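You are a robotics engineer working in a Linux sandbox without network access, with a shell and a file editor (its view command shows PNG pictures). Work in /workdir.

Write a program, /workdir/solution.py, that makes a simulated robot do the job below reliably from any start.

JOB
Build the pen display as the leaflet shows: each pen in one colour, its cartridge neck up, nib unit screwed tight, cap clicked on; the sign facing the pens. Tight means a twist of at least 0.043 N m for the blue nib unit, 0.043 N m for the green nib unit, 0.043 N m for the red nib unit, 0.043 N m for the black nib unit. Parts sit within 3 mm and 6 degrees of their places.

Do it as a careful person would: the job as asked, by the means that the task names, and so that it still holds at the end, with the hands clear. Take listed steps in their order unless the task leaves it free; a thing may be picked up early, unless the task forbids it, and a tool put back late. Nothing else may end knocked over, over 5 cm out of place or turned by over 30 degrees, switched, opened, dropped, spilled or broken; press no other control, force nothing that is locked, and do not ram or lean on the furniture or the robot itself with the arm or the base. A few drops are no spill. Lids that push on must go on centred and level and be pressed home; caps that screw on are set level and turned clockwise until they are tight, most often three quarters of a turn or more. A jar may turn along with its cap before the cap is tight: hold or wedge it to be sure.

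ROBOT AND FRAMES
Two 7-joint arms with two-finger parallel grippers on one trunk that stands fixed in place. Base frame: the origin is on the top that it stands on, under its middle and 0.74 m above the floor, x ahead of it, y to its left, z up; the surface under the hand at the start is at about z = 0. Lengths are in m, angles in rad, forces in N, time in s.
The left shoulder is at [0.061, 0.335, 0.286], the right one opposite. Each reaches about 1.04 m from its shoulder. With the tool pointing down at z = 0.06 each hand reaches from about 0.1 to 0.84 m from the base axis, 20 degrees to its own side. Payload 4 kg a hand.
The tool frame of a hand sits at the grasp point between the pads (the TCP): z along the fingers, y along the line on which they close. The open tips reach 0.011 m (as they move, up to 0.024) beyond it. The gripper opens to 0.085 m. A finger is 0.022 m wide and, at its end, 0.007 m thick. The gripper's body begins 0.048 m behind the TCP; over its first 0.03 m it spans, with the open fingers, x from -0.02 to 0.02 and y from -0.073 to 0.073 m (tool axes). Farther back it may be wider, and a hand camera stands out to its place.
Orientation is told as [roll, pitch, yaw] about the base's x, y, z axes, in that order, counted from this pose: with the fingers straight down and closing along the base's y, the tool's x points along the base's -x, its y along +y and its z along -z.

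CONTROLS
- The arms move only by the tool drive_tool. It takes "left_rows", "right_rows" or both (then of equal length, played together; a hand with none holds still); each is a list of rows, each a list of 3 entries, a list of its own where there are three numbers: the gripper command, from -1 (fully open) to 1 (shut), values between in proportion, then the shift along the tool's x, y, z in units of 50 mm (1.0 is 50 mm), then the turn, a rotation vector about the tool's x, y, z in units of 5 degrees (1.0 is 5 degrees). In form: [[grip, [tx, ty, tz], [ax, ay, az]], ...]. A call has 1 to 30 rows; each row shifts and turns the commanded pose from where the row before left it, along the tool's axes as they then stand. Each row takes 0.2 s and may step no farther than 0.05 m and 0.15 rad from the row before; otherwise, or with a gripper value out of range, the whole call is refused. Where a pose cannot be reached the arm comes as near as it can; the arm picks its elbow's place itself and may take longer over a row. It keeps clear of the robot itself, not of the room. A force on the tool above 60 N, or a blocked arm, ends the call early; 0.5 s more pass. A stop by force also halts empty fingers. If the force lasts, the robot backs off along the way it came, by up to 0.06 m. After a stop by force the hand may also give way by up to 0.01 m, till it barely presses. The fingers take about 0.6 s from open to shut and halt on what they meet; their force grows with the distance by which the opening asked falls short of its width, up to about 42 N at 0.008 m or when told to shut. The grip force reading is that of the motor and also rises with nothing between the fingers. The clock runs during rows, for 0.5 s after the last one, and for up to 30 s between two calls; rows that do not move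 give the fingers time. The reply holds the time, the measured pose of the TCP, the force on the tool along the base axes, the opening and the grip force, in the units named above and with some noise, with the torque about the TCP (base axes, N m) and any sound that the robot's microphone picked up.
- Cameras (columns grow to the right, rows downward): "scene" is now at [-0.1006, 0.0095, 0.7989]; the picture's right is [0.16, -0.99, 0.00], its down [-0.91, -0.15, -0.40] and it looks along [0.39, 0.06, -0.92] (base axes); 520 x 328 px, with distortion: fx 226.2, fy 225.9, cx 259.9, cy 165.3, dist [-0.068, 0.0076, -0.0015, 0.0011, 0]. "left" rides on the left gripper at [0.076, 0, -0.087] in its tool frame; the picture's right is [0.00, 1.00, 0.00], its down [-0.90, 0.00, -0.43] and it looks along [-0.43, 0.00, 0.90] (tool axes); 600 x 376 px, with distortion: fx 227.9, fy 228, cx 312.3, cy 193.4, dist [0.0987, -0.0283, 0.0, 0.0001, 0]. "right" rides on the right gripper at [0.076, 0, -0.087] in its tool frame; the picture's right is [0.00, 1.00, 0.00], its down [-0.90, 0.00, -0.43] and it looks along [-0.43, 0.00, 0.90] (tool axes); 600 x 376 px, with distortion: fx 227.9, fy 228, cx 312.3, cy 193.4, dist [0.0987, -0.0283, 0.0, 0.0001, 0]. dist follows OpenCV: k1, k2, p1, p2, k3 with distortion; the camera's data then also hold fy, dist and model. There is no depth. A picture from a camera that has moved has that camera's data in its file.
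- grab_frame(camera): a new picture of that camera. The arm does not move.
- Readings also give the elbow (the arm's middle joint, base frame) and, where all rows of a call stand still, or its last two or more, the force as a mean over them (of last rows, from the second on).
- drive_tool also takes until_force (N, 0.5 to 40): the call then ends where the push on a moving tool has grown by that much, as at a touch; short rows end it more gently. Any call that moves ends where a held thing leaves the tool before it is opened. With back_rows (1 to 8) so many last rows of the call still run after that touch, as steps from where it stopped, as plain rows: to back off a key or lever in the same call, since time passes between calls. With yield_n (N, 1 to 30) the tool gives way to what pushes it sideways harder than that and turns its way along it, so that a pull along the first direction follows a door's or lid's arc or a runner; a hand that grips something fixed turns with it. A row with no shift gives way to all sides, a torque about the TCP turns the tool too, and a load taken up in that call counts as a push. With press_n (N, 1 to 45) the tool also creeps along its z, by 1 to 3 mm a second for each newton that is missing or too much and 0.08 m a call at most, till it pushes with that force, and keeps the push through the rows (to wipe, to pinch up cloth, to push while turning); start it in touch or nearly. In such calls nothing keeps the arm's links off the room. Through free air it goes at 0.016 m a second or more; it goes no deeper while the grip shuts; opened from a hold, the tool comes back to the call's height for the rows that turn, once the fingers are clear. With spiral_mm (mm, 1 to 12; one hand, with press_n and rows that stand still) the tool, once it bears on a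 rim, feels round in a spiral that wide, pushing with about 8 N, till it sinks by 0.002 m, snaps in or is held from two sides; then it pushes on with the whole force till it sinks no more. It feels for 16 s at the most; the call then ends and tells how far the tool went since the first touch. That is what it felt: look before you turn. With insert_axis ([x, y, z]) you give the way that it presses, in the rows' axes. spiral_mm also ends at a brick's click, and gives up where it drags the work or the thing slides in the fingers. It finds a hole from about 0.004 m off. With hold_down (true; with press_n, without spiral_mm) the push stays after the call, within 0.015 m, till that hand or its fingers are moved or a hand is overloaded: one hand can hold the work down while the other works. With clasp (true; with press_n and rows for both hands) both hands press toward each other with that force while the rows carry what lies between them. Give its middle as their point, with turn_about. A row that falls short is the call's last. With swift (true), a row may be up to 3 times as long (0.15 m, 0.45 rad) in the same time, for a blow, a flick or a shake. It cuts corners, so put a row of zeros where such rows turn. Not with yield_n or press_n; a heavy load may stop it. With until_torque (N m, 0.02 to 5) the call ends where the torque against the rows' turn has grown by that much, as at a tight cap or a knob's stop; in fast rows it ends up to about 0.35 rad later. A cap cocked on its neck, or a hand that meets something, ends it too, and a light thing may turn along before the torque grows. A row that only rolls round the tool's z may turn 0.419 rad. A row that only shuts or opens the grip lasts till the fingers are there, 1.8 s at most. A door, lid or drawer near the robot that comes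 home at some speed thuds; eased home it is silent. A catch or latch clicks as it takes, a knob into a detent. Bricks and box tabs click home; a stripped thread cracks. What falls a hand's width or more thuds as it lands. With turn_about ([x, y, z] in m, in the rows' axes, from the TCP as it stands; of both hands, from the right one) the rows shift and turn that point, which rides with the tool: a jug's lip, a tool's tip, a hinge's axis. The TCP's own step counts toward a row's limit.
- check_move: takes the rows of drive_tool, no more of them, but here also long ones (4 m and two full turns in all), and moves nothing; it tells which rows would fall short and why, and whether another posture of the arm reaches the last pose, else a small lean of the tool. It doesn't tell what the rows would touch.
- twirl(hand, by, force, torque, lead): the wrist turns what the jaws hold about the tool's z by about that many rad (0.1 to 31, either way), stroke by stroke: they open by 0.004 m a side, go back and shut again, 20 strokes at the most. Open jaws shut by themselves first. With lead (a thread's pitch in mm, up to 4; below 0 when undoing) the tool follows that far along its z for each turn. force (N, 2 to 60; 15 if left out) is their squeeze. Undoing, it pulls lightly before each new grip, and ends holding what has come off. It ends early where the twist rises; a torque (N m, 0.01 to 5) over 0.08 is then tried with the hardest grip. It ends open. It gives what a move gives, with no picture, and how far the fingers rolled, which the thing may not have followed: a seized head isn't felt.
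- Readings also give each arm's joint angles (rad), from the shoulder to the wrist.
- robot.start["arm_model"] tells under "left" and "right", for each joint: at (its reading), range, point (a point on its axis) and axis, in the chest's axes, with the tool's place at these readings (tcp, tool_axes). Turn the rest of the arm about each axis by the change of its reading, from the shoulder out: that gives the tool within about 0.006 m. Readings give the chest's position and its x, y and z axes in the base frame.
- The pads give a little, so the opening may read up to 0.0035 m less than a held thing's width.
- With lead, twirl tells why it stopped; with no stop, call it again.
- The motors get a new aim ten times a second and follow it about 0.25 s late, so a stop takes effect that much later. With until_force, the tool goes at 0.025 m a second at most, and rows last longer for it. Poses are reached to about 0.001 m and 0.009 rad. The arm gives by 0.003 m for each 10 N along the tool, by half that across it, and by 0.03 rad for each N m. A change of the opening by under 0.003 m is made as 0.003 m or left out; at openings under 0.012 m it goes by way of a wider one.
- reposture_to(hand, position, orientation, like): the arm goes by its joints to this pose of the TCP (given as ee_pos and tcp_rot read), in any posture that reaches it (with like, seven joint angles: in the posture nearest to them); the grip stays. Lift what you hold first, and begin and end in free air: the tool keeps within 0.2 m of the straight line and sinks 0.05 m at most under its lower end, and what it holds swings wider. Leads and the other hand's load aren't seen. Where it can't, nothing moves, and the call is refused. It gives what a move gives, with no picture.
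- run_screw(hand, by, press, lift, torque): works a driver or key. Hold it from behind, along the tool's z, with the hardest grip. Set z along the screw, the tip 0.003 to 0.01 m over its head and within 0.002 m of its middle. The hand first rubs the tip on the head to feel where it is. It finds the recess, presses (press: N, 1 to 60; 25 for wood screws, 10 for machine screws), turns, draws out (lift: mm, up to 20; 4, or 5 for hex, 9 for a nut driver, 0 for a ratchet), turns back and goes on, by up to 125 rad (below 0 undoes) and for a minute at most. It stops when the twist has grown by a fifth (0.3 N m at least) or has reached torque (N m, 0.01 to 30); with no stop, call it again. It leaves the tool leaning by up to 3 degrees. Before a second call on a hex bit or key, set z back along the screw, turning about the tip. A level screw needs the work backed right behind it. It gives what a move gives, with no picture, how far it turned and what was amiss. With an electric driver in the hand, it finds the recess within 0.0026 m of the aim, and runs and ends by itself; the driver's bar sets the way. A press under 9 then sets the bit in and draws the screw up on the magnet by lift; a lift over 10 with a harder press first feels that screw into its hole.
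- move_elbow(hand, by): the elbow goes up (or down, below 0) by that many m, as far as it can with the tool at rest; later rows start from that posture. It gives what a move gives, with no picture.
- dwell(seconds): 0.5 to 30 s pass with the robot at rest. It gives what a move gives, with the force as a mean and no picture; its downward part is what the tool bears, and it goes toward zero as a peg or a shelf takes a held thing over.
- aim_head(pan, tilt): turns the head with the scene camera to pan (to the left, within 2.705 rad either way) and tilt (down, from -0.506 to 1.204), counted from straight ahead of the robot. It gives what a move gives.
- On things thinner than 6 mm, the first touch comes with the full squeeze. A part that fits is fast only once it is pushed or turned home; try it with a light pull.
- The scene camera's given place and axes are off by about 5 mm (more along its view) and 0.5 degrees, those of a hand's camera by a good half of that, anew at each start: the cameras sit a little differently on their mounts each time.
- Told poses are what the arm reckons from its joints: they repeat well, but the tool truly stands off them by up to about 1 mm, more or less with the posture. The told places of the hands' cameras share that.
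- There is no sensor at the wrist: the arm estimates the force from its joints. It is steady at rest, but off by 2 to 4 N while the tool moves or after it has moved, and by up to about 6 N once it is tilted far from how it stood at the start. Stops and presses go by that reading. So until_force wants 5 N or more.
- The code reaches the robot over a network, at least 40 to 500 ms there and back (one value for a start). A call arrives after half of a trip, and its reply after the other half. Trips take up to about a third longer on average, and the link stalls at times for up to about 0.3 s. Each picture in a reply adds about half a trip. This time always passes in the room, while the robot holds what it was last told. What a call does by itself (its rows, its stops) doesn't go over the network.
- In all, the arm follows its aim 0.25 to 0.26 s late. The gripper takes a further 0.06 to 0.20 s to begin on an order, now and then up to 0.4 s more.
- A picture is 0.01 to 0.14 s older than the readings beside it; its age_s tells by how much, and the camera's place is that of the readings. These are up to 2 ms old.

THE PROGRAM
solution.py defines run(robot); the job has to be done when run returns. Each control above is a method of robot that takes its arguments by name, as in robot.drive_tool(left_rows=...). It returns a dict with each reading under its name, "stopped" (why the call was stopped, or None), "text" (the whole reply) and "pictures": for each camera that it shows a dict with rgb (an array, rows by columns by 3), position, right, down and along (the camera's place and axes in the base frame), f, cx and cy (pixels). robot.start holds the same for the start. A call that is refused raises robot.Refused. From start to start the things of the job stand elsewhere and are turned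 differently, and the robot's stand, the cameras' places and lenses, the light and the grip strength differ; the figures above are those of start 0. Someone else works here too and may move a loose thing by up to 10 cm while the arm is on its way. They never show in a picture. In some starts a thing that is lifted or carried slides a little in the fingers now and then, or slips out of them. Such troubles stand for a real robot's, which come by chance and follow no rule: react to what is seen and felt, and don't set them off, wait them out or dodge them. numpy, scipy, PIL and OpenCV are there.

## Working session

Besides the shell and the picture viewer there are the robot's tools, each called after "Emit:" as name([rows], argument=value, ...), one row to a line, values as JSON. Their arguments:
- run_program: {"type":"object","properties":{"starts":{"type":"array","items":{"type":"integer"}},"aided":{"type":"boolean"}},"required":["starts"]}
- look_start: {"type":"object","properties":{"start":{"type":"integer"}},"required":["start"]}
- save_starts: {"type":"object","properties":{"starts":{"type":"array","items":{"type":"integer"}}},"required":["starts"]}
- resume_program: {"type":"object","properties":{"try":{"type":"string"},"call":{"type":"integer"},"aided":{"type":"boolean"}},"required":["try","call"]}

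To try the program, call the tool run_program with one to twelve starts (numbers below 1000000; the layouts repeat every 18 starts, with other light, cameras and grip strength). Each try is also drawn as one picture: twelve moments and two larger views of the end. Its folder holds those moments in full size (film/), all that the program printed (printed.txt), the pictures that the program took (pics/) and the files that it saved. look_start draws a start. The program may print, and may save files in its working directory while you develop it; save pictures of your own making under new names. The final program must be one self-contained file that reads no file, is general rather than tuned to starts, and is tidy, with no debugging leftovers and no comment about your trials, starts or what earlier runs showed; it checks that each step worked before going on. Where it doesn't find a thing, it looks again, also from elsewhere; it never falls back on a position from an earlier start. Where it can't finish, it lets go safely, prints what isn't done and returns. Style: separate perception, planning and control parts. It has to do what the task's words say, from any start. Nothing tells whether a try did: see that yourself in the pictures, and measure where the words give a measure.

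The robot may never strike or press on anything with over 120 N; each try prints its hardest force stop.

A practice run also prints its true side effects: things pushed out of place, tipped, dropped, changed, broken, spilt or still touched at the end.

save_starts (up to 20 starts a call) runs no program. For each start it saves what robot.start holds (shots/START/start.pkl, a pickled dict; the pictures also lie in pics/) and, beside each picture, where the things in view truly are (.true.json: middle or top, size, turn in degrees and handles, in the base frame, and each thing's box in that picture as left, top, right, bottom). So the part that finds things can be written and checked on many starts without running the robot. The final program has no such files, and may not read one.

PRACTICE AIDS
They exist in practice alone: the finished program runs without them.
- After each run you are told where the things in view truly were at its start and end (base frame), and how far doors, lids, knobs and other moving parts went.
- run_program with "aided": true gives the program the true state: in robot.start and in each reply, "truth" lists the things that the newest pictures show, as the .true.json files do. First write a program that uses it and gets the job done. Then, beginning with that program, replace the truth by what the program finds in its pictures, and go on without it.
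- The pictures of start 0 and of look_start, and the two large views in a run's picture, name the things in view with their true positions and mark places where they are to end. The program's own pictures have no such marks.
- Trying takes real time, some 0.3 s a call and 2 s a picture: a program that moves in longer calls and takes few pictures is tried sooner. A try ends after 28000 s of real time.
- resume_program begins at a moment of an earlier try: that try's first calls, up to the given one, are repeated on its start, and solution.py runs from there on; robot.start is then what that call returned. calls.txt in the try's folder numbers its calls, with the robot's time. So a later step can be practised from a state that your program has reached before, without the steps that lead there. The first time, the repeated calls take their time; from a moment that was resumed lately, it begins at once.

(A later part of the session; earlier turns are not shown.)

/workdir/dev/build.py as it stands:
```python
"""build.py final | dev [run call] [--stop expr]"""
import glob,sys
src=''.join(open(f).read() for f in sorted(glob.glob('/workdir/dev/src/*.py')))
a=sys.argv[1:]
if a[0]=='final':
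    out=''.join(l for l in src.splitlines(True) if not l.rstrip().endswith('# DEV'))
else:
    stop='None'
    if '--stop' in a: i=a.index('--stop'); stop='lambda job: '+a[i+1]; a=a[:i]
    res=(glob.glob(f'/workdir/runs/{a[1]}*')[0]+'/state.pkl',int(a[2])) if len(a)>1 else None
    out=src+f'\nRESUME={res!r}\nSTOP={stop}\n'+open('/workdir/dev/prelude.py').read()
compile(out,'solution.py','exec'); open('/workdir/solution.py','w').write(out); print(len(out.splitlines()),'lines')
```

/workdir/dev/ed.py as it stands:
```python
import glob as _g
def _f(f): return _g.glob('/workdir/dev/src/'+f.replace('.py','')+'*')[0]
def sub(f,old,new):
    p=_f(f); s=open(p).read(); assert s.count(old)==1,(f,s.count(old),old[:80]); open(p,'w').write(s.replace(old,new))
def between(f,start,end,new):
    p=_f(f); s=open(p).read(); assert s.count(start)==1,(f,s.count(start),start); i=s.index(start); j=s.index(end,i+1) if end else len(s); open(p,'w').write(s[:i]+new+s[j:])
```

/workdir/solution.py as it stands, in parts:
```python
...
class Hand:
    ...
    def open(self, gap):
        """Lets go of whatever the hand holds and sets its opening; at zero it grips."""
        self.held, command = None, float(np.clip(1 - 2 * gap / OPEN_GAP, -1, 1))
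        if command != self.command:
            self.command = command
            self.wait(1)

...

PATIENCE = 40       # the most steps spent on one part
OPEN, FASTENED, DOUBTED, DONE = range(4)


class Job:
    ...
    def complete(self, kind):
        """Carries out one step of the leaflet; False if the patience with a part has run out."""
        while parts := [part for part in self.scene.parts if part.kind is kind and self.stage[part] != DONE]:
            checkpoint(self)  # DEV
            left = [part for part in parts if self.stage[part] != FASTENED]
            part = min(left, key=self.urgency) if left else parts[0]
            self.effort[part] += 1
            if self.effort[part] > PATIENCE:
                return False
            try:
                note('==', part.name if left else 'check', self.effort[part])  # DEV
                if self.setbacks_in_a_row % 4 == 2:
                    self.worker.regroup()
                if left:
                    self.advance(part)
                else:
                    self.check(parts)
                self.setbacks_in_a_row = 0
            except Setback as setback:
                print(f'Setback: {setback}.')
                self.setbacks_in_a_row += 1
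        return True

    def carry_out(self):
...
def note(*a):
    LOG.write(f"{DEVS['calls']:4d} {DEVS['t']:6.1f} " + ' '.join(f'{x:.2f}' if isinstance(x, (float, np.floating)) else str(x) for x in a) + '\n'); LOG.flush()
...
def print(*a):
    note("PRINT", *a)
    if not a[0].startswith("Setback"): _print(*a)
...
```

```bash
cd /workdir && sed -n 1,94p dev/src/10_shapes.py; cat dev/src/20_views.py dev/src/22_edges.py | head -300
```

```text
# ======================================================================================================
# Models of the things and of the gripper
# ======================================================================================================

class Piece:
    """A convex solid between two polygons with the same number of corners."""

    def __init__(self, bottom, top, material):
        self.bottom, self.top, self.material = np.array(bottom, float), np.array(top, float), material
        self.corners = np.vstack([self.bottom, self.top])
        base, ahead = self.bottom, np.roll(self.bottom, -1, axis=0)
        lid = np.cross(base[1] - base[0], base[2] - base[0])
        normals = unit(np.vstack([np.cross(ahead - base, self.top - base), lid, lid]))
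        anchors = np.vstack([base, base[0], self.top[0]])
        normals *= np.sign(np.sum((anchors - self.corners.mean(0)) * normals, axis=1))[:, None]
        self.normals, self.offsets = normals, np.sum(normals * anchors, axis=1)

    def moved(self, pose):
        return Piece(transform(pose, self.bottom), transform(pose, self.top), self.material)

    def edges(self):
        """Each edge as its two ends and the normals of its two faces."""
        count = len(self.bottom)
        for i in range(count):
            j = (i + 1) % count
            yield self.bottom[j], self.top[j], self.normals[i], self.normals[j]
            yield self.bottom[i], self.bottom[j], self.normals[i], self.normals[count]
            yield self.top[i], self.top[j], self.normals[i], self.normals[count + 1]

    def faces(self):
        """Each face as quadrilaterals, with its normal."""
        count = len(self.bottom)
        for i in range(count):
            j = (i + 1) % count
            yield (self.bottom[i], self.bottom[j], self.top[j], self.top[i]), self.normals[i]
        for ring, normal in ((self.bottom, self.normals[count]), (self.top, self.normals[count + 1])):
            for i in range(count // 2 - 1):
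                yield (ring[i], ring[i + 1], ring[-i - 2], ring[-i - 1]), normal


def polygon(radius, z, sides=24):
    """A regular polygon with a flat toward +x; the radius is that of its flats."""
    angles = (np.arange(sides) + 0.5) * 2 * np.pi / sides
    radius = radius / np.cos(np.pi / sides) if sides < 12 else radius
    return np.c_[radius * np.cos(angles), radius * np.sin(angles), np.full(sides, z)]


def rectangle(x0, x1, y0, y1, z):
    return np.array([[x0, y0, z], [x1, y0, z], [x1, y1, z], [x0, y1, z]], float)


def bevelled(x, y, bevel, z):
    """A rectangle of these half sides with its corners cut off."""
    half = [(x - bevel, -y), (x, bevel - y), (x, y - bevel), (x - bevel, y)]
    return np.array([(side * a, side * b, z) for side in (1, -1) for a, b in half], float)


def lathe(z0, z1, r0, r1, material, sides=24):
    """A cylinder or cone around z, given in millimetres."""
    return Piece(polygon(r0, z0, sides) * MM, polygon(r1, z1, sides) * MM, material)


def box(xs, ys, zs, material):
    """A box, given by its ranges in millimetres."""
    return Piece(rectangle(*xs, *ys, zs[0]) * MM, rectangle(*xs, *ys, zs[1]) * MM, material)


def extruded(half_width, outline, material='black'):
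    """A prism along x, given by its outline in millimetres."""
    return Piece(*(np.array([(x, y, z) for y, z in outline]) * MM for x in (-half_width, half_width)), material)


def midpoints(length, spacing):
    """The middles of the equal steps that divide a length at about a spacing, as shares of it."""
    count = max(1, round(length / spacing))
    return (np.arange(count) + 0.5) / count


class Shape:
    """A union of convex pieces. Marks are outlines by which it is found, its top face lying to their left."""

    def __init__(self, pieces, marks=(), spacing=2 * MM):
        self.pieces, self.marks, self.spacing = pieces, marks, spacing
        self.materials = np.array([piece.material for piece in pieces] + [''])
        self.normals = np.vstack([piece.normals for piece in pieces])
        self.offsets = np.concatenate([piece.offsets for piece in pieces])
        self.firsts = np.cumsum([0] + [len(piece.offsets) for piece in pieces[:-1]])
        corners = np.vstack([piece.corners for piece in pieces])
        self.low, self.high = corners.min(0), corners.max(0)
        self.centre = (self.low + self.high) / 2
        self.radius = np.linalg.norm(corners - self.centre, axis=1).max()



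# ======================================================================================================
# Perception
# ======================================================================================================

@dataclass(eq=False)
class Thing:
    """A thing in the room. Its place is its pose on what carries it, if anything does; None while it isn't known."""
    name: str
    shape: Shape
    place: np.ndarray = None
    carrier: object = None
    kind: Kind = None
    colour: str = None
    last_seen: np.ndarray = None

    @property
    def pose(self):
        return self.place if self.carrier is None else self.carrier.pose @ self.place

    def put(self, pose, carrier=None, sure=True):
        """Notes where the thing is and what carries it. A guess doesn't overrule where it was last seen for sure."""
        self.place, self.carrier = pose if carrier is None else inverse(carrier.pose) @ pose, carrier
        if sure or self.last_seen is None:
            self.last_seen = self.centre

    def lose(self):
        """Notes that it isn't known any more where the thing is."""
        if self.carrier:
            self.last_seen = self.centre
        self.place = self.carrier = None

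    @property
    def centre(self):
        return transform(self.pose, self.shape.centre)

    def clearance(self, points):
        return self.shape.clearance(transform(inverse(self.pose), points))

    def hides(self, eye, points, margin):
        """For each point, whether the thing stands between it and the eye."""
        rays, toward = unit(points - eye), self.centre - eye
        near = np.linalg.norm(np.cross(rays, toward), axis=1) < self.shape.radius + margin
        if near.any():
            local = inverse(self.pose)
            near[near] = self.shape.cast(transform(local, eye), transform(local, points[near]), margin)[1] < 1
        return near


COLOURS = {'blue': (57, 80, 142), 'green': (54, 116, 64), 'red': (161, 50, 53), 'purple': (107, 60, 145),
           'orange': (187, 101, 30), 'gold': (170, 125, 45), 'teal': (40, 105, 115), 'wood': (213, 168, 121),
           'black': (55, 52, 50), 'white': (210, 205, 195), 'grey': (150, 150, 150)}


def balanced(image):
    """The image with its colour cast taken out and its grey surfaces, mostly the table, brought to one level."""
    pixels = image[::4, ::4].reshape(-1, 3)
    top = pixels.max(1)
    grey = pixels[(pixels.min(1) > 0.67 * top) & (top > 0.6 * np.median(top)) & (top < 250)]
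    if len(grey) < 100:
        return image
    return image * np.float32(140 / np.median(grey.mean(1)) / np.median(grey / grey.mean(1, keepdims=True), axis=0))


def shade(image, material):
    """For each pixel, how near its tint is to a material's; brightness counts for black and white alone."""
    levels = np.log(image + 8) - np.log(np.float32(COLOURS[material]) + 8)
    brightness = levels @ np.float32([1 / 3] * 3)
    tint = levels - brightness[..., None]
    return brightness * {'black': -0.6, 'white': 0.3}.get(material, 0) - np.sqrt((tint * tint) @ np.float32([1] * 3))


def likeness(image, material):
    """For each pixel, how much more it looks like a material than the table and the wood do."""
    return shade(image, material) - shade(np.float32([COLOURS['grey'], COLOURS['wood']]), material).max()


def softened(difference):
    return difference / (np.abs(difference) + 0.1)


class Mount:
    """How a hand camera truly sits, against where the robot says it does."""

    def __init__(self):
        self.correction = np.eye(4)
        self.calibrated = False


class View:
    """A hand camera's picture, with the tools' poses and openings at that time; the first tool carries it."""

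    def __init__(self, picture, mount, tools):
        self.told = pose_along(picture['position'], picture['along'], picture['right'])
        self.mount, self.tools = mount, tools
        self.focal = np.array([picture['f'], picture.get('fy', picture['f'])])
        self.middle = np.array([picture['cx'], picture['cy']])
        self.distortion = np.array(picture.get('dist', np.zeros(5)), float)
        self.image = balanced(cv2.GaussianBlur(picture['rgb'].astype(np.float32), (0, 0), 0.6))
        self.masks = {}

    @property
    def pose(self):
        return self.told @ self.mount.correction

    @property
    def eye(self):
        return origin(self.pose)

    def project(self, points):
        """The pixels at which points in the base frame appear."""
        local = transform(inverse(self.pose), points)
        flat = np.clip(local[..., :2] / np.maximum(local[..., 2:], 1e-4), -1.6, 1.6)
        x, y = flat[..., 0], flat[..., 1]
        k1, k2, p1, p2, k3 = self.distortion
        square = np.minimum(x * x + y * y, 2.6)
        gain = 1 + square * (k1 + square * (k2 + square * k3)) + 2 * p1 * y + 2 * p2 * x
        return (flat * gain[..., None] + square[..., None] * [p2, p1]) * self.focal + self.middle

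    @property
    def open_mask(self):
        """The pixels that no gripper covers."""
        calibrated = self.mount.calibrated
        if calibrated not in self.masks:
            covered = np.zeros(self.image.shape[:2], np.uint8)
            for index, (tool, gap) in enumerate(self.tools):
                for piece in gripper(round(gap / MM)).pieces + (WRIST.pieces if index else []):
                    points = transform(tool, (piece.corners[:, None] + piece.corners[None]).reshape(-1, 3) / 2)
                    points = points[(points - self.eye) @ axis(self.pose) > 0.02]
                    if len(points) > 2:
                        cv2.fillConvexPoly(covered, cv2.convexHull(np.round(self.project(points)).astype(np.int32)), 1)
            covered[[0, -1]] = covered[:, [0, -1]] = 1
            reach = 5 if calibrated else 25
            self.masks[calibrated] = 1 - cv2.dilate(covered, np.ones((reach, reach), np.uint8))
        return self.masks[calibrated]

    def sees(self, points, others=(), margin=1.5 * MM):
        """For each point, whether it is in the picture and hidden by neither a gripper nor another thing."""
        seen = sample(self.open_mask, self.project(points)) > 0
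        for thing in others:
            seen[seen] = ~thing.hides(self.eye, points[seen], margin)
        return seen

    @functools.lru_cache(maxsize=40)
    def likeness(self, material):
        return likeness(self.image, material)


def sample(image, pixels):
    """An image's values at any array of pixel positions; zero outside it."""
    flat = pixels.reshape(-1, 2).astype(np.float32)
    padded = np.zeros((len(flat) // 1024 + 1, 1024, 2), np.float32)
    padded.reshape(-1, 2)[:len(flat)] = flat
    values = cv2.remap(image, padded, None, cv2.INTER_LINEAR)
    return values.reshape(-1, *image.shape[2:])[:len(flat)].reshape(pixels.shape[:-1] + image.shape[2:])


def contrast(inner, outer, beyond):
    """For each edge, a mix of red, green and blue that is high on its inner side and blind to shadows outside."""
    inside = unit(np.reshape([COLOURS[name] for name in inner], (-1, 3)))
    outside = unit(np.reshape([COLOURS.get(name, seen) for name, seen in zip(outer, beyond)], (-1, 3)))
    outside[inner == 'wood'] = unit(COLOURS['grey'])
    lighter = np.isin(inner, ('white', 'grey')) * (outer == '') + 1.0 * (outer == 'black') - 1.0 * (inner == 'black')
    return unit(inside - outside * np.sum(inside * outside, axis=1, keepdims=True) + lighter[:, None] * 0.4)


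@dataclass
class Edges:
    """Model points on edges, how far off the picture shows each edge, and how that changes as the point moves."""
    points: np.ndarray
    slopes: np.ndarray
    offsets: np.ndarray
    found: np.ndarray

    def rows(self, pivot):
        """How each edge moves in the picture with a shift of the shape and a turn about a pivot."""
        return np.c_[self.slopes, np.cross(self.points - pivot, self.slopes)]

    def weights(self, reach):
        """How much each edge counts: outliers little, and many edges together no more than a few dozen."""
        weights = self.found / (1 + (self.offsets / max(0.5, reach / 4)) ** 2)
        return weights / (0.4 ** 2 * (1 + weights.sum() / 60))


def measure_edges(view, shape, pose, reach, others):
    """Looks for a shape's edges within so many pixels of where a pose puts them."""
    eye = transform(inverse(pose), view.eye)
    pixel = np.linalg.norm(eye - shape.centre) / view.focal[0]
    points, across, inner, outer = shape.outline(eye, 0.7 * pixel)
    points, across = transform(pose, points), across @ pose[:3, :3].T
    seen = view.sees(points, others)
    points, across, inner, outer = points[seen], across[seen], inner[seen], outer[seen]
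    pixels = view.project(points)
    jacobian = (view.project(points[:, None] + 1e-5 * np.eye(3)) - pixels[:, None]) / 1e-5
    along = np.einsum('nk,nkj->nj', np.cross(across, points - view.eye), jacobian)
    normals = unit(along[:, ::-1] * [1, -1])
    normals *= np.sign(np.einsum('nk,nkj,nj->n', across, jacobian, normals))[:, None]
    steps = np.arange(-reach - 1, reach + 1.01, 0.5)
    profiles = sample(view.image, pixels[:, None] + steps[:, None] * normals[:, None])
    levels = np.einsum('nsc,nc->ns', profiles, contrast(inner, outer, profiles[:, -1]))
    drops, steps = levels[:, :-2] - levels[:, 2:], steps[1:-1]
    peaks = (drops[:, 1:-1] >= drops[:, :-2]) & (drops[:, 1:-1] >= drops[:, 2:])
    merit = np.where(peaks, drops[:, 1:-1], 0) * np.exp(-0.5 * (steps[1:-1] / reach) ** 2)
    best, index = merit.argmax(1) + 1, np.arange(len(points))
    before, peak, after = (drops[index, best + k] for k in (-1, 0, 1))
    offsets = steps[best] + 0.25 * np.clip((after - before) / np.maximum(2 * peak - before - after, 1e-6), -1, 1)
    return Edges(points, np.einsum('nkj,nj->nk', jacobian, normals), offsets, merit.max(1, initial=0) > 3)


def nudged(pose, pivot, change):
    """A pose after a shift and a turn about a pivot, given as six numbers."""
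    return shift(pivot + change[:3]) @ turn(change[3:]) @ shift(-pivot) @ pose


def slack(sideways, upward, tilt, yaw):
    """Standard deviations of a pose, from millimetres and degrees."""
    return np.array([sideways * MM, sideways * MM, upward * MM, tilt * DEG, tilt * DEG, yaw * DEG])


ON_TABLE = slack(30, 0.3, 0.05, 20)


def fit(views, shape, pose, sigmas, others=(), reaches=(4, 2.5, 1.5, 1.5), frames=None):
    """Refines a pose on the edges in some views; gives it and the share of the edges that agree.

    With frames, one for each view, the pose is counted in the frame and the shape moves with it.
    """
    frames = frames or [np.eye(4)] * len(views)
    pivot, change, agreeing = transform(pose, shape.centre), np.zeros(6), []
    for reach in reaches:
        normal, pull = np.diag(sigmas ** -2.0), -change / sigmas ** 2
        agreeing = []
        for view, frame in zip(views, frames):
            edges = measure_edges(view, shape, frame @ nudged(pose, pivot, change), reach, others)
            rows = edges.rows(transform(frame, pivot + change[:3])) @ np.kron(np.eye(2), frame[:3, :3])
            weighted = rows.T * edges.weights(reach)
            normal, pull = normal + weighted @ rows, pull + weighted @ edges.offsets
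            agreeing += list(edges.found & (np.abs(edges.offsets) < 1))
        change = change + np.linalg.solve(normal, pull)
    return nudged(pose, pivot, change), sum(agreeing) / max(len(agreeing), 12)


MOUNT_ERROR, ARM_ERROR, AT_REST = slack(4, 4, 0.4, 0.4), slack(0.5, 0.5, 0.1, 0.1), slack(30, 0.2, 0.05, 20)


def sighting(view, seen, expected, others):
    """How far a view shows the stand from where it is expected, and the weight matrix of that finding."""
    edges = measure_edges(view, STAND, seen, 1.5, others)
    rows = edges.rows(origin(seen))
    weighted = rows.T * edges.weights(1.5)
    covariance = np.linalg.inv(weighted @ rows + np.diag(slack(50, 50, 10, 10) ** -2.0))
    apart = np.r_[origin(seen) - origin(expected), rotation_of(seen @ inverse(expected))]
    return apart + covariance @ weighted @ edges.offsets, np.linalg.inv(covariance + np.diag(ARM_ERROR ** 2))


def reconcile(mount, expected, sightings):
    """A camera's mount and the stand's pose on which the sightings agree, and how many of them do."""
    sigmas = np.r_[MOUNT_ERROR, AT_REST]
    so_far = np.r_[origin(mount.correction), rotation_of(mount.correction), np.zeros(6)]
    change = np.zeros(12)
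    for tolerance in (np.inf, 100, 40, 20, 20):
        normal, pull, agreeing = np.diag(sigmas ** -2.0), -so_far / sigmas ** 2, 0
        for view, (apart, weight) in sightings.items():
            rows = np.hstack([-np.kron(np.eye(2), view.pose[:3, :3]), np.eye(6)])
            rows[:3, 3:6] = skew(origin(expected) - view.eye) @ view.pose[:3, :3]
            miss = apart - rows @ change
            trust = 1 / (1 + miss @ weight @ miss / tolerance)
            normal, pull = normal + trust * rows.T @ weight @ rows, pull + trust * rows.T @ weight @ apart
            agreeing += trust > 0.5
        change = np.linalg.solve(normal, pull)
    correction = mount.correction @ nudged(np.eye(4), np.zeros(3), change[:6])
    return correction, nudged(expected, origin(expected), change[6:]), agreeing


MAP_STEP = 3 * MM
MAP_X, MAP_Y = np.arange(0, 0.78, MAP_STEP), np.arange(-0.81, 0.66, MAP_STEP)


def map_points(height):
    """The cells of a map of the table, at a height above it."""
    x, y = np.meshgrid(MAP_X, MAP_Y, indexing='ij')
    return np.stack([x, y, np.full_like(x, height)], axis=-1)


def edge_map(views, height, mix):
    """The mean direction of the steps in brightness or colour on a level plane, as a vector for each map cell."""
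    points = map_points(height)
    total, count = np.zeros(points.shape[:2] + (2,), np.float32), np.zeros(points.shape[:2], np.float32)
    for view in views:
        pixels = view.project(points)
        seen = cv2.erode(sample(view.open_mask, pixels), np.ones((3, 3)))
        level = cv2.GaussianBlur(sample(view.image, pixels) @ np.float32(mix), (0, 0), 0.7)
        slope = np.stack(np.gradient(level), axis=-1)
        total += slope / np.hypot(np.linalg.norm(slope, axis=-1), 7)[..., None] * seen[..., None]
        count += seen
    return cv2.GaussianBlur(total / (count[..., None] + 0.5), (0, 0), 0.8)


def match_marks(views, shape, yaws, count=3):
```

```bash
cd /workdir && cat dev/src/24_parts.py dev/src/40_kinematics.py dev/src/42_routes.py
```

```text
def evidence(views, shape, pose, others=(), least_seen=0.5, crosswise=0.0):
    """How clearly the pictures show a shape's edges at a pose, each with the right colour inside; up to 1.

    Edges count only if they run so far crosswise to its axis, from 0 for any to 1 for square.
    """
    total, weight, whole = 0.0, 0.0, 1e-6
    for view in views:
        eye = transform(inverse(pose), view.eye)
        pixel = np.linalg.norm(eye - shape.centre) / view.focal[0]
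        points, across, inner, outer = shape.outline(eye, 0.7 * pixel)
        seen = view.sees(transform(pose, points), others) & (np.abs(across[:, 2]) >= crosswise)
        pixels = view.project(transform(pose, [points - 1.2 * pixel * across, points + 1.2 * pixel * across]))
        for material in set(inner):
            for beyond in set(outer[inner == material]):
                group = (inner == material) & (outer == beyond)
                inside, outside = sample(view.likeness(material), pixels[:, group & seen])
                size = np.sqrt(group.sum())
                total += softened(inside - outside).sum() / size
                weight, whole = weight + len(inside) / size, whole + size
    return float(total / max(weight, least_seen * whole))


def resemblance(views, kind, colour, ends, axes, reach):
    """A quick estimate of the evidence for a part in many placements, given by their lower ends and axes."""
    def step(material, inside, outside):
        inner, outer = sample(view.likeness(material or colour), view.project(np.array([inside, outside])))
        return softened(inner - outer)

    def surface(height, angle, margin=0.0):
        radius = np.maximum(kind.radius(height) + margin, 0)
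        return ends + height * axes + radius * (np.cos(angle) * front + np.sin(angle) * side)

    total = 0
    for view in views:
        toward = view.eye - ends - kind.length / 2 * axes
        side = unit(np.cross(axes, toward))
        front = np.cross(side, axes)
        gap = max(reach, 1.1 * np.linalg.norm(toward[0]) / view.focal[0])
        rising = np.sum(toward * axes, axis=1, keepdims=True) > 0
        score, weight = 0, 0
        for low, high, _, _, material in kind.profile:
            heights = (low + midpoints(high - low, 9) * (high - low))[:, None, None] * MM
            sides = np.array([step(material, surface(heights, angle, -gap), surface(heights, angle, gap))
                              for angle in (-np.pi / 2, np.pi / 2)])
            share = np.sqrt(high - low) * (2 if material and colour == 'black' else 1)
            score, weight = score + share * (sides.mean((0, 1)) + sides.min(0).mean(0)) / 2, weight + share
            if material:
                angles = np.array([-0.9, 0, 0.9])[:, None, None]
                inside = surface((low + high) / 2 * MM, angles)
                for height in (low * MM - gap, high * MM + gap):
                    if 0 < height < kind.length:
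                        steps = step(material, inside, surface(height, angles))
                        score, weight = score + 2.5 * (steps.mean(0) + steps.min(0)), weight + 5
        for height, sign, material in ((0, -1, kind.profile[0][4]), (kind.length - 1e-5, 1, kind.profile[-1][4])):
            rim = np.array([surface(height, angle + np.pi * (rising == (sign > 0))) for angle in (-0.7, 0, 0.7)])
            outward = sign * gap * unit(np.cross(toward, side))
            score, weight = score + 3 * step(material, rim - outward, rim + outward).mean(0), weight + 3
        total = total + score / weight
    return total / len(views)


def colour_spots(views, colour, others, count=8):
    """The places low over the table where the pictures agree on a small patch of a colour, the clearest first."""
    heights = np.array([7, 14, 21, 28, 35, 44, 56]) * MM
    totals, weights = [0] * len(heights), [0.4] * len(heights)
    for view in views:
        for layer, height in enumerate(heights):
            pixels = view.project(map_points(height))
            seen, level = sample(view.open_mask, pixels), sample(view.likeness(colour), pixels)
            level = cv2.GaussianBlur(np.where(seen, np.maximum(level, 0.15 * level), 2), (0, 0), 0.8)
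            patches = cv2.morphologyEx(level, cv2.MORPH_TOPHAT, np.ones((15, 15)))
            totals[layer], weights[layer] = totals[layer] + seen * np.minimum(patches, 0.6), weights[layer] + seen
    maps = np.array([cv2.GaussianBlur(total / weight, (0, 0), 1.5) for total, weight in zip(totals, weights)])
    cells = np.argwhere((maps == ndimage.maximum_filter(maps, (11, 9, 9))) & (maps > 0.04))
    spots = np.c_[MAP_X[cells[:, 1]], MAP_Y[cells[:, 2]], heights[cells[:, 0]]][np.argsort(-maps[tuple(cells.T)])]
    for thing in others:
        spots = spots[thing.clearance(spots) > (-6 * MM if thing.shape is BOARD else 4 * MM if thing.kind else 1 * MM)]
    return spots[:count]


def views_of_spot(views, spot, others, radius=0.02):
    """The nearest few views that show a place and its surroundings."""
    around = spot + np.array([0 * X, X, -X, Y, -Y]) * radius
    clear = [view for view in views if view.sees(around).all() and view.sees(spot[None], others, 0)[0]]
    return sorted(clear, key=lambda view: np.linalg.norm(view.eye - spot))[:5]


def directions(tilts, yaws):
    """Unit vectors at these angles from the vertical and around it."""
    return np.stack(np.broadcast_arrays(np.sin(tilts) * np.cos(yaws), np.sin(tilts) * np.sin(yaws), np.cos(tilts)), -1)


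class Ground:
    """The heights of the table and of the furniture on it around a spot."""

    def __init__(self, spot, things):
        self.corner = spot[:2] - 0.08
        cells = np.stack(np.meshgrid(np.arange(80), np.arange(80)), -1).reshape(-1, 2)
        points, eye = np.c_[self.corner + cells * 2 * MM, np.zeros(len(cells))], spot * [1, 1, 0] + 10 * Z
        shares = [thing.shape.cast(*(transform(inverse(thing.pose), p) for p in (eye, points)))[1]
                  for thing in things if thing.shape in (STAND, RACK, BOARD)]
        self.heights = np.float32(10 * (1 - np.min(shares + [np.ones(len(cells))], axis=0))).reshape(80, 80)

    def lowest(self, kind, places, tilts, yaws):
        """The height of a part's middle where it is let down, at each of these places and in these directions."""
        along, down = directions(tilts, yaws), directions(tilts + np.pi / 2, yaws)
        heights = np.unique(np.r_[np.linspace(0, kind.length, 6), [section[1] * MM for section in kind.profile]] - 1e-5)
        rims = np.array([(height - kind.length / 2) * along + kind.radius(height) * down for height in heights])
        return (sample(self.heights, (places + rims[..., :2] - self.corner) / (2 * MM)) - rims[..., 2]).max(0)

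    def resting(self, kind, places, yaws):
        """The tilt at which a part comes to lie at each place, and the height of its middle."""
        tilts = np.arange(63, 127, 4.5) * DEG
        heights = self.lowest(kind, places, tilts[:, None], yaws)
        return tilts[heights.argmin(0)], heights.min(0)


def guesses(kind, spot, ground, random):
    """Placements to begin a search with, lying, upright and leaning: rows of x, y, yaw, tilt and lift."""
    yaws, along, across = np.mgrid[0:2 * np.pi:10 * DEG, -0.4:0.41:0.07, -3:4].reshape(3, -1)
    places = spot[:2] + (along * kind.length * np.array([np.cos(yaws), np.sin(yaws)])
                         + across * 3.3 * MM * np.array([-np.sin(yaws), np.cos(yaws)])).T
    lying = np.c_[places, yaws, ground.resting(kind, places, yaws)[0], 0 * yaws]
    upright = np.mgrid[-7:8, -7:8, 0:3, :1, :1].reshape(5, -1).T * [2.5 * MM, 2.5 * MM, 120 * DEG, 0, 0]
    upright[:, :2] += spot[:2]
    leaning = random.permutation(lying)[:400] + random.normal(0, [0, 0, 0, 30 * DEG, 6 * MM], (400, 5))
    return np.vstack([lying, upright, leaning])


def placements(views, kind, colour, spot, ground):
    """A few different poses of a part near a spot, with their scores, from a random search that favours rest."""
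    random = np.random.default_rng(0)
    tries = guesses(kind, spot, ground, random)
    rounds = ((2, 3.5, 24), (1.6, 2.7, 16), (1.2, 2, 10), (0.8, 1.6, 6), (0.5, 1.3, 4), (0, 1.2, 4))
    for spread, reach, families in rounds:
        places, yaws, tilts, lifts = tries[:, :2], tries[:, 2], tries[:, 3], np.abs(tries[:, 4])
        axes, heights = directions(tilts, yaws), ground.lowest(kind, places, tilts, yaws) + lifts
        ends = np.c_[places, heights] - kind.length / 2 * axes
        unrest = np.minimum(np.abs(heights - ground.resting(kind, places, yaws)[1]), lifts + 0.03 * np.abs(tilts))
        scores = resemblance(views, kind, colour, ends, axes, reach * MM) - 0.15 * np.tanh(unrest / (8 * MM))
        left, best = np.argsort(-scores), []
        while len(left) and len(best) < families:
            best.append(left[0])
            apart = [np.linalg.norm(end[left] - end[left[0]], axis=1) for end in (ends, ends + kind.length * axes)]
            left = left[np.maximum(*apart) > 6 * MM]
        best = list(dict.fromkeys(best + [np.argmax(scores - np.abs(tilts))]))
        if scores[best[0]] < 0.1:
            break
        children = np.repeat(tries[best], 400 // len(best), axis=0)
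        noise = random.normal(0, spread, children.shape) * [MM, MM, 3 * DEG, 1.5 * DEG, 0.4 * MM]
        tries = np.vstack([tries[best], children + noise])
    return [(pose_along(ends[i], axes[i], heading(yaws[i] + np.pi / 2)), float(scores[i])) for i in best]


LYING, STANDING, LEANING_IN_HOLE = slack(2, 1, 4, 6), slack(2, 0.7, 0.3, 1), slack(2, 1, 3, 6)
FAINT, DISTINCT, CLEAR = 0.25, 0.4, 0.5     # scores at which a part counts as seen, ever more surely


def colour_lead(views, part, pose, others):
    """By how much the middle of a pen part looks more like its own colour than like that of any other pen."""
    heights = [low + share * (high - low) for low, high, *_, material in part.kind.profile if not material
               for share in midpoints(high - low, 3)]
    points = transform(pose, np.outer(heights, Z) * MM)
    seen = np.vstack([sample(view.image, view.project(points[view.sees(points, others, 0)])) for view in views])
    if not len(seen):
        return 0.0
    leads = {colour: 0.06 if colour == 'black' else np.percentile(likeness(seen, colour), 65) for colour in PENS}
    return leads.pop(part.colour) - max(leads.values())


def print_lead(views, sign, pose, others):
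    """How much the sign's front looks like its print, and its back doesn't."""
    points, leads = transform(pose, np.mgrid[:1, -30:31:20, 50:96:15].reshape(3, -1).T * MM), [0.0]
    for view in views:
        facing = unit(view.eye - points.mean(0)) @ pose[:3, 0]
        seen = sample(view.likeness(sign.colour), view.project(points[view.sees(points, others, 0)]))
        leads += list(np.sign(facing) * (seen - 0.25)) if abs(facing) > 0.2 else []
    return np.mean(leads)


def weighed(views, part, pose, sigmas, others, reaches=(2, 1.5)):
    """A pose of a part fitted to the pictures, and a score up to 1 for how clearly it is seen there."""
    pose = fit(views, part.shape, pose, sigmas, others, reaches)[0]
    lead = 0 if part.kind is BOTTLE else (print_lead if part.kind is SIGN else colour_lead)(views, part, pose, others)
    doubt = lead * (2 if part.kind in (BARREL, CARTRIDGE) else 5)
    return pose, float(evidence(views, part.shape, pose, others) * np.clip(1 + doubt, 0.4, 1))


def match_part(views, part, spot, others):
    """The best pose for a loose part near a spot, and its score."""
    options = placements(views, part.kind, part.colour, spot, Ground(spot, others))
    matches = [(options[0][0], 0.0)]
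    for pose, rough in options:
        upright = axis(pose)[2] > np.cos(12 * DEG)
        if rough > max(0.1, options[0][1] - (0.3 if upright else 0.15)):
            start = shift(origin(pose) + (axis(pose) - Z) * part.kind.length / 2) if upright else pose
            pose, score = weighed(views, part, start, STANDING if upright else LYING, others)
            matches.append((pose, score if upright else min(score + 0.1, 0.7 * score + 0.3 * rough)))
    return max(matches, key=lambda match: match[1])


def match_leaning(views, part, upright, others):
    """The best pose for a part that leans in a hole of the rack, given how it would stand there, and its score."""
    axes = directions(*np.mgrid[3:22:2, 0:360:10].reshape(2, -1) * DEG)
    ends = origin(upright) + (Z - axes) * (RACK_TOP - RACK_FLOOR) / 2
    best = resemblance(views, part.kind, part.colour, ends, axes, 2 * MM).argmax()
    return max((weighed(views, part, pose_along(ends[best], axes[best], heading(yaw * DEG)), LEANING_IN_HOLE, others)
                for yaw in (0, 20, 40)), key=lambda match: match[1])


def overlap(thing, pose, other, other_pose):
    """Whether two parts, or two pieces of furniture, would run through each other at these poses."""
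    if thing.kind is None:
        outlines = (np.float32(transform(place, rectangle(*np.c_[shape.low, shape.high][:2].ravel(), 0))[:, :2] / MM)
                    for shape, place in ((thing.shape, pose), (other.shape, other_pose)))
        return cv2.intersectConvexConvex(*outlines)[0] * MM ** 2 > 0.002
    core = transform(pose, np.outer(np.linspace(0.1, 0.9, 9), thing.kind.length * Z))
    return other.shape.clearance(transform(inverse(other_pose), core)).min() < 1 * MM


def share_out(options, least):
    """The best choice among the matches of several things in which no two overlap and each has a least score."""
    lists = [[(None, least, None)] + sorted(matches, key=lambda match: -match[1])[:4] for matches in options.values()]
    for choice in sorted(itertools.product(*lists), key=lambda choice: -sum(match[1] for match in choice)):
        found = {thing: match for thing, match in zip(options, choice) if match[0] is not None}
        if not any(overlap(a, found[a][0], b, found[b][0]) for a, b in itertools.combinations(found, 2)):
            return found
    return {}


# ======================================================================================================
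# Planning
# ======================================================================================================

class Arm:
    """The kinematics of one arm."""

    def __init__(self, model, chest):
        self.rest = np.array(model['at'])
        self.low, self.high = np.array(model['range']).T
        self.points = np.array(model['point']) + chest
        self.axes = unit(model['axis'])
        self.skews = np.array([skew(direction) for direction in self.axes])
        tool_x, _, tool_z = model['tool_axes']
        self.tool = pose_along(np.array(model['tcp']) + chest, tool_z, tool_x)
        self.shoulder = self.points[1]
        self.upper, self.fore = np.linalg.norm(self.points[[3, 5]] - self.points[[1, 3]], axis=1)
        self.hand = np.linalg.norm(origin(self.tool) - self.points[5])
        self.nearest = np.sqrt(self.upper ** 2 + self.fore ** 2 + 2 * self.upper * self.fore * np.cos(self.high[3]))

    def forward(self, joints):
        """The tool's pose, and a point and the direction of each joint's axis."""
        angles = (joints - self.rest)[:, None, None]
        turns = np.eye(3) + np.sin(angles) * self.skews + (1 - np.cos(angles)) * self.skews @ self.skews
        steps = np.tile(np.eye(4), (7, 1, 1))
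        steps[:, :3, :3] = turns
        steps[:, :3, 3] = self.points - np.einsum('nij,nj->ni', turns, self.points)
        frames = np.array(list(itertools.accumulate(steps, np.matmul)))
        points = np.einsum('nij,nj->ni', frames[:, :3, :3], self.points) + frames[:, :3, 3]
        return frames[-1] @ self.tool, points, np.einsum('nij,nj->ni', frames[:, :3, :3], self.axes)

    def track(self, joints, goal):
        """The joints after a small move to the goal, made with the least joint motion; None if it falls short."""
        free = np.ones(7)
        for _ in range(8):
            tool, points, axes = self.forward(joints)
            error = np.r_[origin(goal) - origin(tool), np.cross(tool[:3, :3].T, goal[:3, :3].T).sum(0) / 2]
            if np.abs(error).max() < 0.5 * MM:
                return joints
            jacobian = np.vstack([np.cross(axes, origin(tool) - points).T, axes.T]) * free
            wanted = joints + jacobian.T @ np.linalg.solve(jacobian @ jacobian.T + 1e-6 * np.eye(6), error)
            joints = np.clip(wanted, self.low + 0.02, self.high - 0.02)
            free = free * (joints == wanted)
        return None

    def follow(self, joints, poses):
        """The joints at each pose of a path; None if the arm can't follow it."""
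        postures = []
        for pose in poses:
            ahead = self.track(joints, pose)
            if ahead is None or np.abs(ahead - joints).max() > 0.6:
                return None
            postures.append(joints := ahead)
        return postures

    def highest_elbow(self, wrist):
        reach = np.linalg.norm(wrist - self.shoulder)
        toward = (wrist - self.shoulder) / reach
        along = np.clip((self.upper ** 2 - self.fore ** 2 + reach ** 2) / (2 * reach), -self.upper, self.upper)
        return self.shoulder + along * toward + np.sqrt(self.upper ** 2 - along ** 2) * unit(Z - toward[2] * toward)

    def lean(self, joints):
        """The angle by which the elbow stands off its highest place."""
        _, points, _ = self.forward(joints)
        toward = points[5] - self.shoulder
        return angle_between(np.cross(toward, points[3] - self.shoulder), np.cross(toward, Z))

    def camera_room(self, tool, elbow):
        """How far the hand's camera stays beyond a safe distance from the arm's own base and upper arm."""
        corners = transform(tool, CAMERA_CORNERS)
        return min(distance_from_segment(corners, self.shoulder, end) for end in (elbow, self.shoulder - Z)) - 0.08

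    def roll(self, tool):
        """The angle, seen from above, by which the hand's camera is turned from pointing away from the shoulder."""
        outward = origin(tool) - self.hand * axis(tool) - self.shoulder
        return angle_between(outward * [1, 1, 0], tool[:3, 0] * [1, 1, 0])

    def ease(self, tool):
        """How far a pose lies within the arm's reach with its elbow up, in metres; negative outside."""
        wrist = origin(tool) - self.hand * axis(tool)
        reach, elbow = np.linalg.norm(wrist - self.shoulder), self.highest_elbow(wrist)
        over_base = min(np.hypot(*(wrist - self.shoulder * [1, side, 1])[:2]) for side in (1, -1))
        bend_left = self.high[5] - 0.12 - angle_between(wrist - elbow, axis(tool))
        return min(reach - self.nearest - 0.015, self.upper + self.fore - 0.015 - reach, over_base - 0.14,
                   0.2 * bend_left, self.camera_room(tool, elbow))


def interpolate(start, goal, step=0.045, turn_step=0.14, winding=0):
    """Poses along a straight line; the tool's z swings the short way, and a winding adds a full roll about it."""
    tilt = swing(axis(start), axis(goal))
    roll = yaw_of(inverse(turn(tilt) @ start) @ goal) + 2 * np.pi * winding
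    count = int(np.ceil(max(1, distance(start, goal) / step, np.hypot(np.linalg.norm(tilt), roll) / turn_step)))
    poses = []
    for share in np.arange(1, count + 1) / count:
        pose = turn(tilt * share) @ start @ turn(Z * roll * share)
        pose[:3, 3] = origin(start) + share * (origin(goal) - origin(start))
        poses.append(pose)
    return poses


def looking(eye, target, top):
    """The tool's pose that aims its camera from the eye at the target, the picture's top toward a direction."""
    along = np.asarray(target, float) - eye
    return pose_along(eye, along, np.cross(along, top)) @ inverse(CAMERA_IN_TOOL)


MARGIN = 12 * MM
TRAVEL_FLOOR = 80 * MM


@functools.cache
def tool_points(gap_mm, fine):
    """Points all over the gripper and the wrist, in the tool's frame; if fine, they lie densely on the fingers."""
    fingers = gripper(gap_mm).hull(3 * MM) if fine else np.zeros((0, 3))
    return np.vstack([fingers[fingers[:, 2] > -10 * MM], gripper(gap_mm).hull(14 * MM), WRIST.hull(25 * MM)])


def swept(poses, points):
    return np.vstack([transform(pose, points) for pose in poses])


def clearances(points, things, reach):
    """The distance of each point from the nearest thing, but no more than the reach."""
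    low, high, room = points.min(0), points.max(0), np.full(len(points), reach)
    for thing in things:
        centre = thing.centre
        if np.linalg.norm(centre - np.clip(centre, low, high)) < thing.shape.radius + reach:
            local = transform(inverse(thing.pose), points)
            near = np.all((local > thing.shape.low - reach) & (local < thing.shape.high + reach), axis=1)
            room[near] = np.minimum(room[near], thing.shape.clearance(local[near]))
    return room


def clearance(points, things, reach):
    return clearances(points, things, reach).min()


def arm_things(hand):
    """A hand's gripper and arm as obstacles."""
    shoulder, elbow, wrist = hand.arm.forward(hand.joints)[1][[1, 3, 5]]
    return [Thing('gripper', gripper(round(hand.gap / MM)), hand.pose), Thing('wrist', WRIST, hand.pose),
            *(Thing('limb', LIMB, pose_along(a, b - a, X + Y))
              for a, b in ((shoulder, shoulder - Z), (shoulder, elbow), (elbow, wrist)))]


def ways(start, goal, home):
    """Paths between two poses, the shortest first: straight, over the top, or by the arm's home, each way round."""
    paths = []
    for winding in (0, 1, -1):
        paths.append(interpolate(start, goal, winding=winding))
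        for height in (0.15, 0.2, 0.26, 0.33):
            top, over = (shift(Z * max(0, height - origin(pose)[2])) @ pose for pose in (start, goal))
            if distance(start, top) + distance(goal, over) > 0.015:
                paths.append(joined(start, top) + interpolate(top, over, winding=winding) + joined(over, goal))
        for there in (0, 1, -1):
            paths.append(joined(start, top) + interpolate(top, home, winding=there)
                         + interpolate(home, over, winding=winding) + joined(over, goal))
    return sorted(paths, key=len)


def joined(start, goal):
    """The poses from one pose to another; none if they are at the same place."""
    return interpolate(start, goal, 0.04) if distance(start, goal) > 1 * MM else []


def arm_is_clear(arm, postures, things):
    """Whether the forearm keeps off the things, and the camera off its own arm, in all these postures.

    The robot itself keeps its elbows off the mast.
    """
    reached = [arm.forward(joints)[:2] for joints in postures[::-2]]
    forearm = np.vstack([np.linspace(points[3], points[5], 6) for _, points in reached])
    return (clearance(forearm, [thing for thing in things if thing.shape is not MAST], 0.07) == 0.07
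            and min(arm.camera_room(tool, points[3]) for tool, points in reached) > -10 * MM)


def plan_route(hand, goal, then, things):
    """The poses of a free way to a goal from which the arm can go on through some more poses; None without one."""
    start, things = hand.pose, things + arm_things(hand.other)
    body = tool_points(round(hand.gap / MM), False)
    if hand.held:
        body = np.vstack([body, transform(hand.held.place, hand.held.shape.hull(14 * MM))])
    if clearance(transform(goal, body), things, MARGIN) < MARGIN:
        return None
    onward = [pose for a, b in zip([goal, *then], then) for pose in interpolate(a, b)]
    best, least = None, np.inf
    for path in ways(start, goal, hand.home):
        if len(path) > least:
            break
        dense = [pose for a, b in zip([start] + path, path) for pose in interpolate(a, b, 0.024, 0.1)]
        rising = [np.abs(pose - start)[:2].max() < 1e-6 and pose[2, 3] > start[2, 3] for pose in dense]
        dense = dense[rising.index(False) if False in rising else -1:]
        midway = [pose for pose in dense if min(np.hypot(*(pose - end)[:2, 3]) for end in (start, goal)) > 0.04]
        if midway and swept(midway, body)[:, 2].min() < TRAVEL_FLOOR:
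            continue
        postures = hand.arm.follow(hand.joints, path + onward)
        if postures is None or clearance(swept(dense, body), things, MARGIN) < MARGIN * 0.8:
            continue
        strain = np.abs(postures[len(path) - 1][[0, 2, 4]]).max()
        cost = len(path) + 20 * max(hand.arm.lean(postures[-1]) - 0.3, 0) + 25 * max(strain - 1.3, 0)
        if cost < least and arm_is_clear(hand.arm, postures, things) and hand.can_follow(path + onward):
            best, least = path, cost
    return best


def awkwardness(hand, tool):
    """A rough cost of going to a pose; infinite where the arm can't take it with its elbow up."""
    roll, ease = hand.arm.roll(tool), hand.arm.ease(tool)
    if ease < 0 or roll > 165 * DEG:
        return np.inf
    return (0.4 * np.linalg.norm(rotation_of(inverse(hand.pose) @ tool)) + 1.5 * max(roll - 120 * DEG, 0)
            + 20 * max(0.04 - ease, 0))


def constraint(hand, tool):
    """The cost of having little leeway at a pose: with the wrist rolled far round, or at the edge of the reach."""
    return hand.arm.roll(tool) / (60 * DEG) + 100 * max(0.04 - hand.arm.ease(tool), 0)


def outlooks(hand, target, things, height, seen_from=()):
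    """Poses from which a hand's camera sees a place from above, from another side than before; the best first."""
    options = []
    for side, lean, more in itertools.product(np.arange(0, 360, 30) * DEG, (0.07, 0.02, 0.14), (0, 0.05, 0.1)):
        eye = target + lean * heading(side) + (height + more) * Z
        tool = looking(eye, target, heading(side))
        hidden = any(thing.hides(eye, target[None] + 0.01 * Z, 0)[0] for thing in things
                     if thing.clearance(target[None])[0] > 5 * MM)
        alike = max((0.1 - np.linalg.norm((eye - other)[:2]) for other in seen_from), default=0)
        cost = awkwardness(hand, tool) + 20 * more + max(10 * (0.07 - lean), 30 * (lean - 0.07))
        options.append((cost + 3 * hidden + 50 * max(alike, 0), tool))
    return [tool for cost, tool in sorted(options, key=lambda option: option[0]) if cost < np.inf]
```

```bash
cd /workdir && cat > /tmp/e.py <<'EOF'
exec(open('/workdir/dev/ed.py').read())
p=_f('60_job'); s=open(p).read()
assert s.count('except Setback as setback:')==3
s=s.replace('except Setback as setback:','except MISHAPS as setback:')
s=s.replace("""PATIENCE = 40       # the most steps spent on one part
""","""PATIENCE = 40                       # the most steps spent on one part
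MISHAPS = (Setback, ValueError)     # a step fails, or nothing can be worked out from its pictures
""")
s=s.replace("""                print(f'Setback: {setback}.')
                self.setbacks_in_a_row += 1
""","""                print(f'Setback: {setback}.')
                if not isinstance(setback, Setback): note('ERROR', traceback.format_exc())  # DEV
                self.setbacks_in_a_row += 1
""")
open(p,'w').write(s)
EOF
python /tmp/e.py && cp -r dev/src dev/src_035 && python dev/build.py final && awk 'length>120' solution.py | wc -l; python dev/build.py dev
```

```text
2686 lines
0
2794 lines
```

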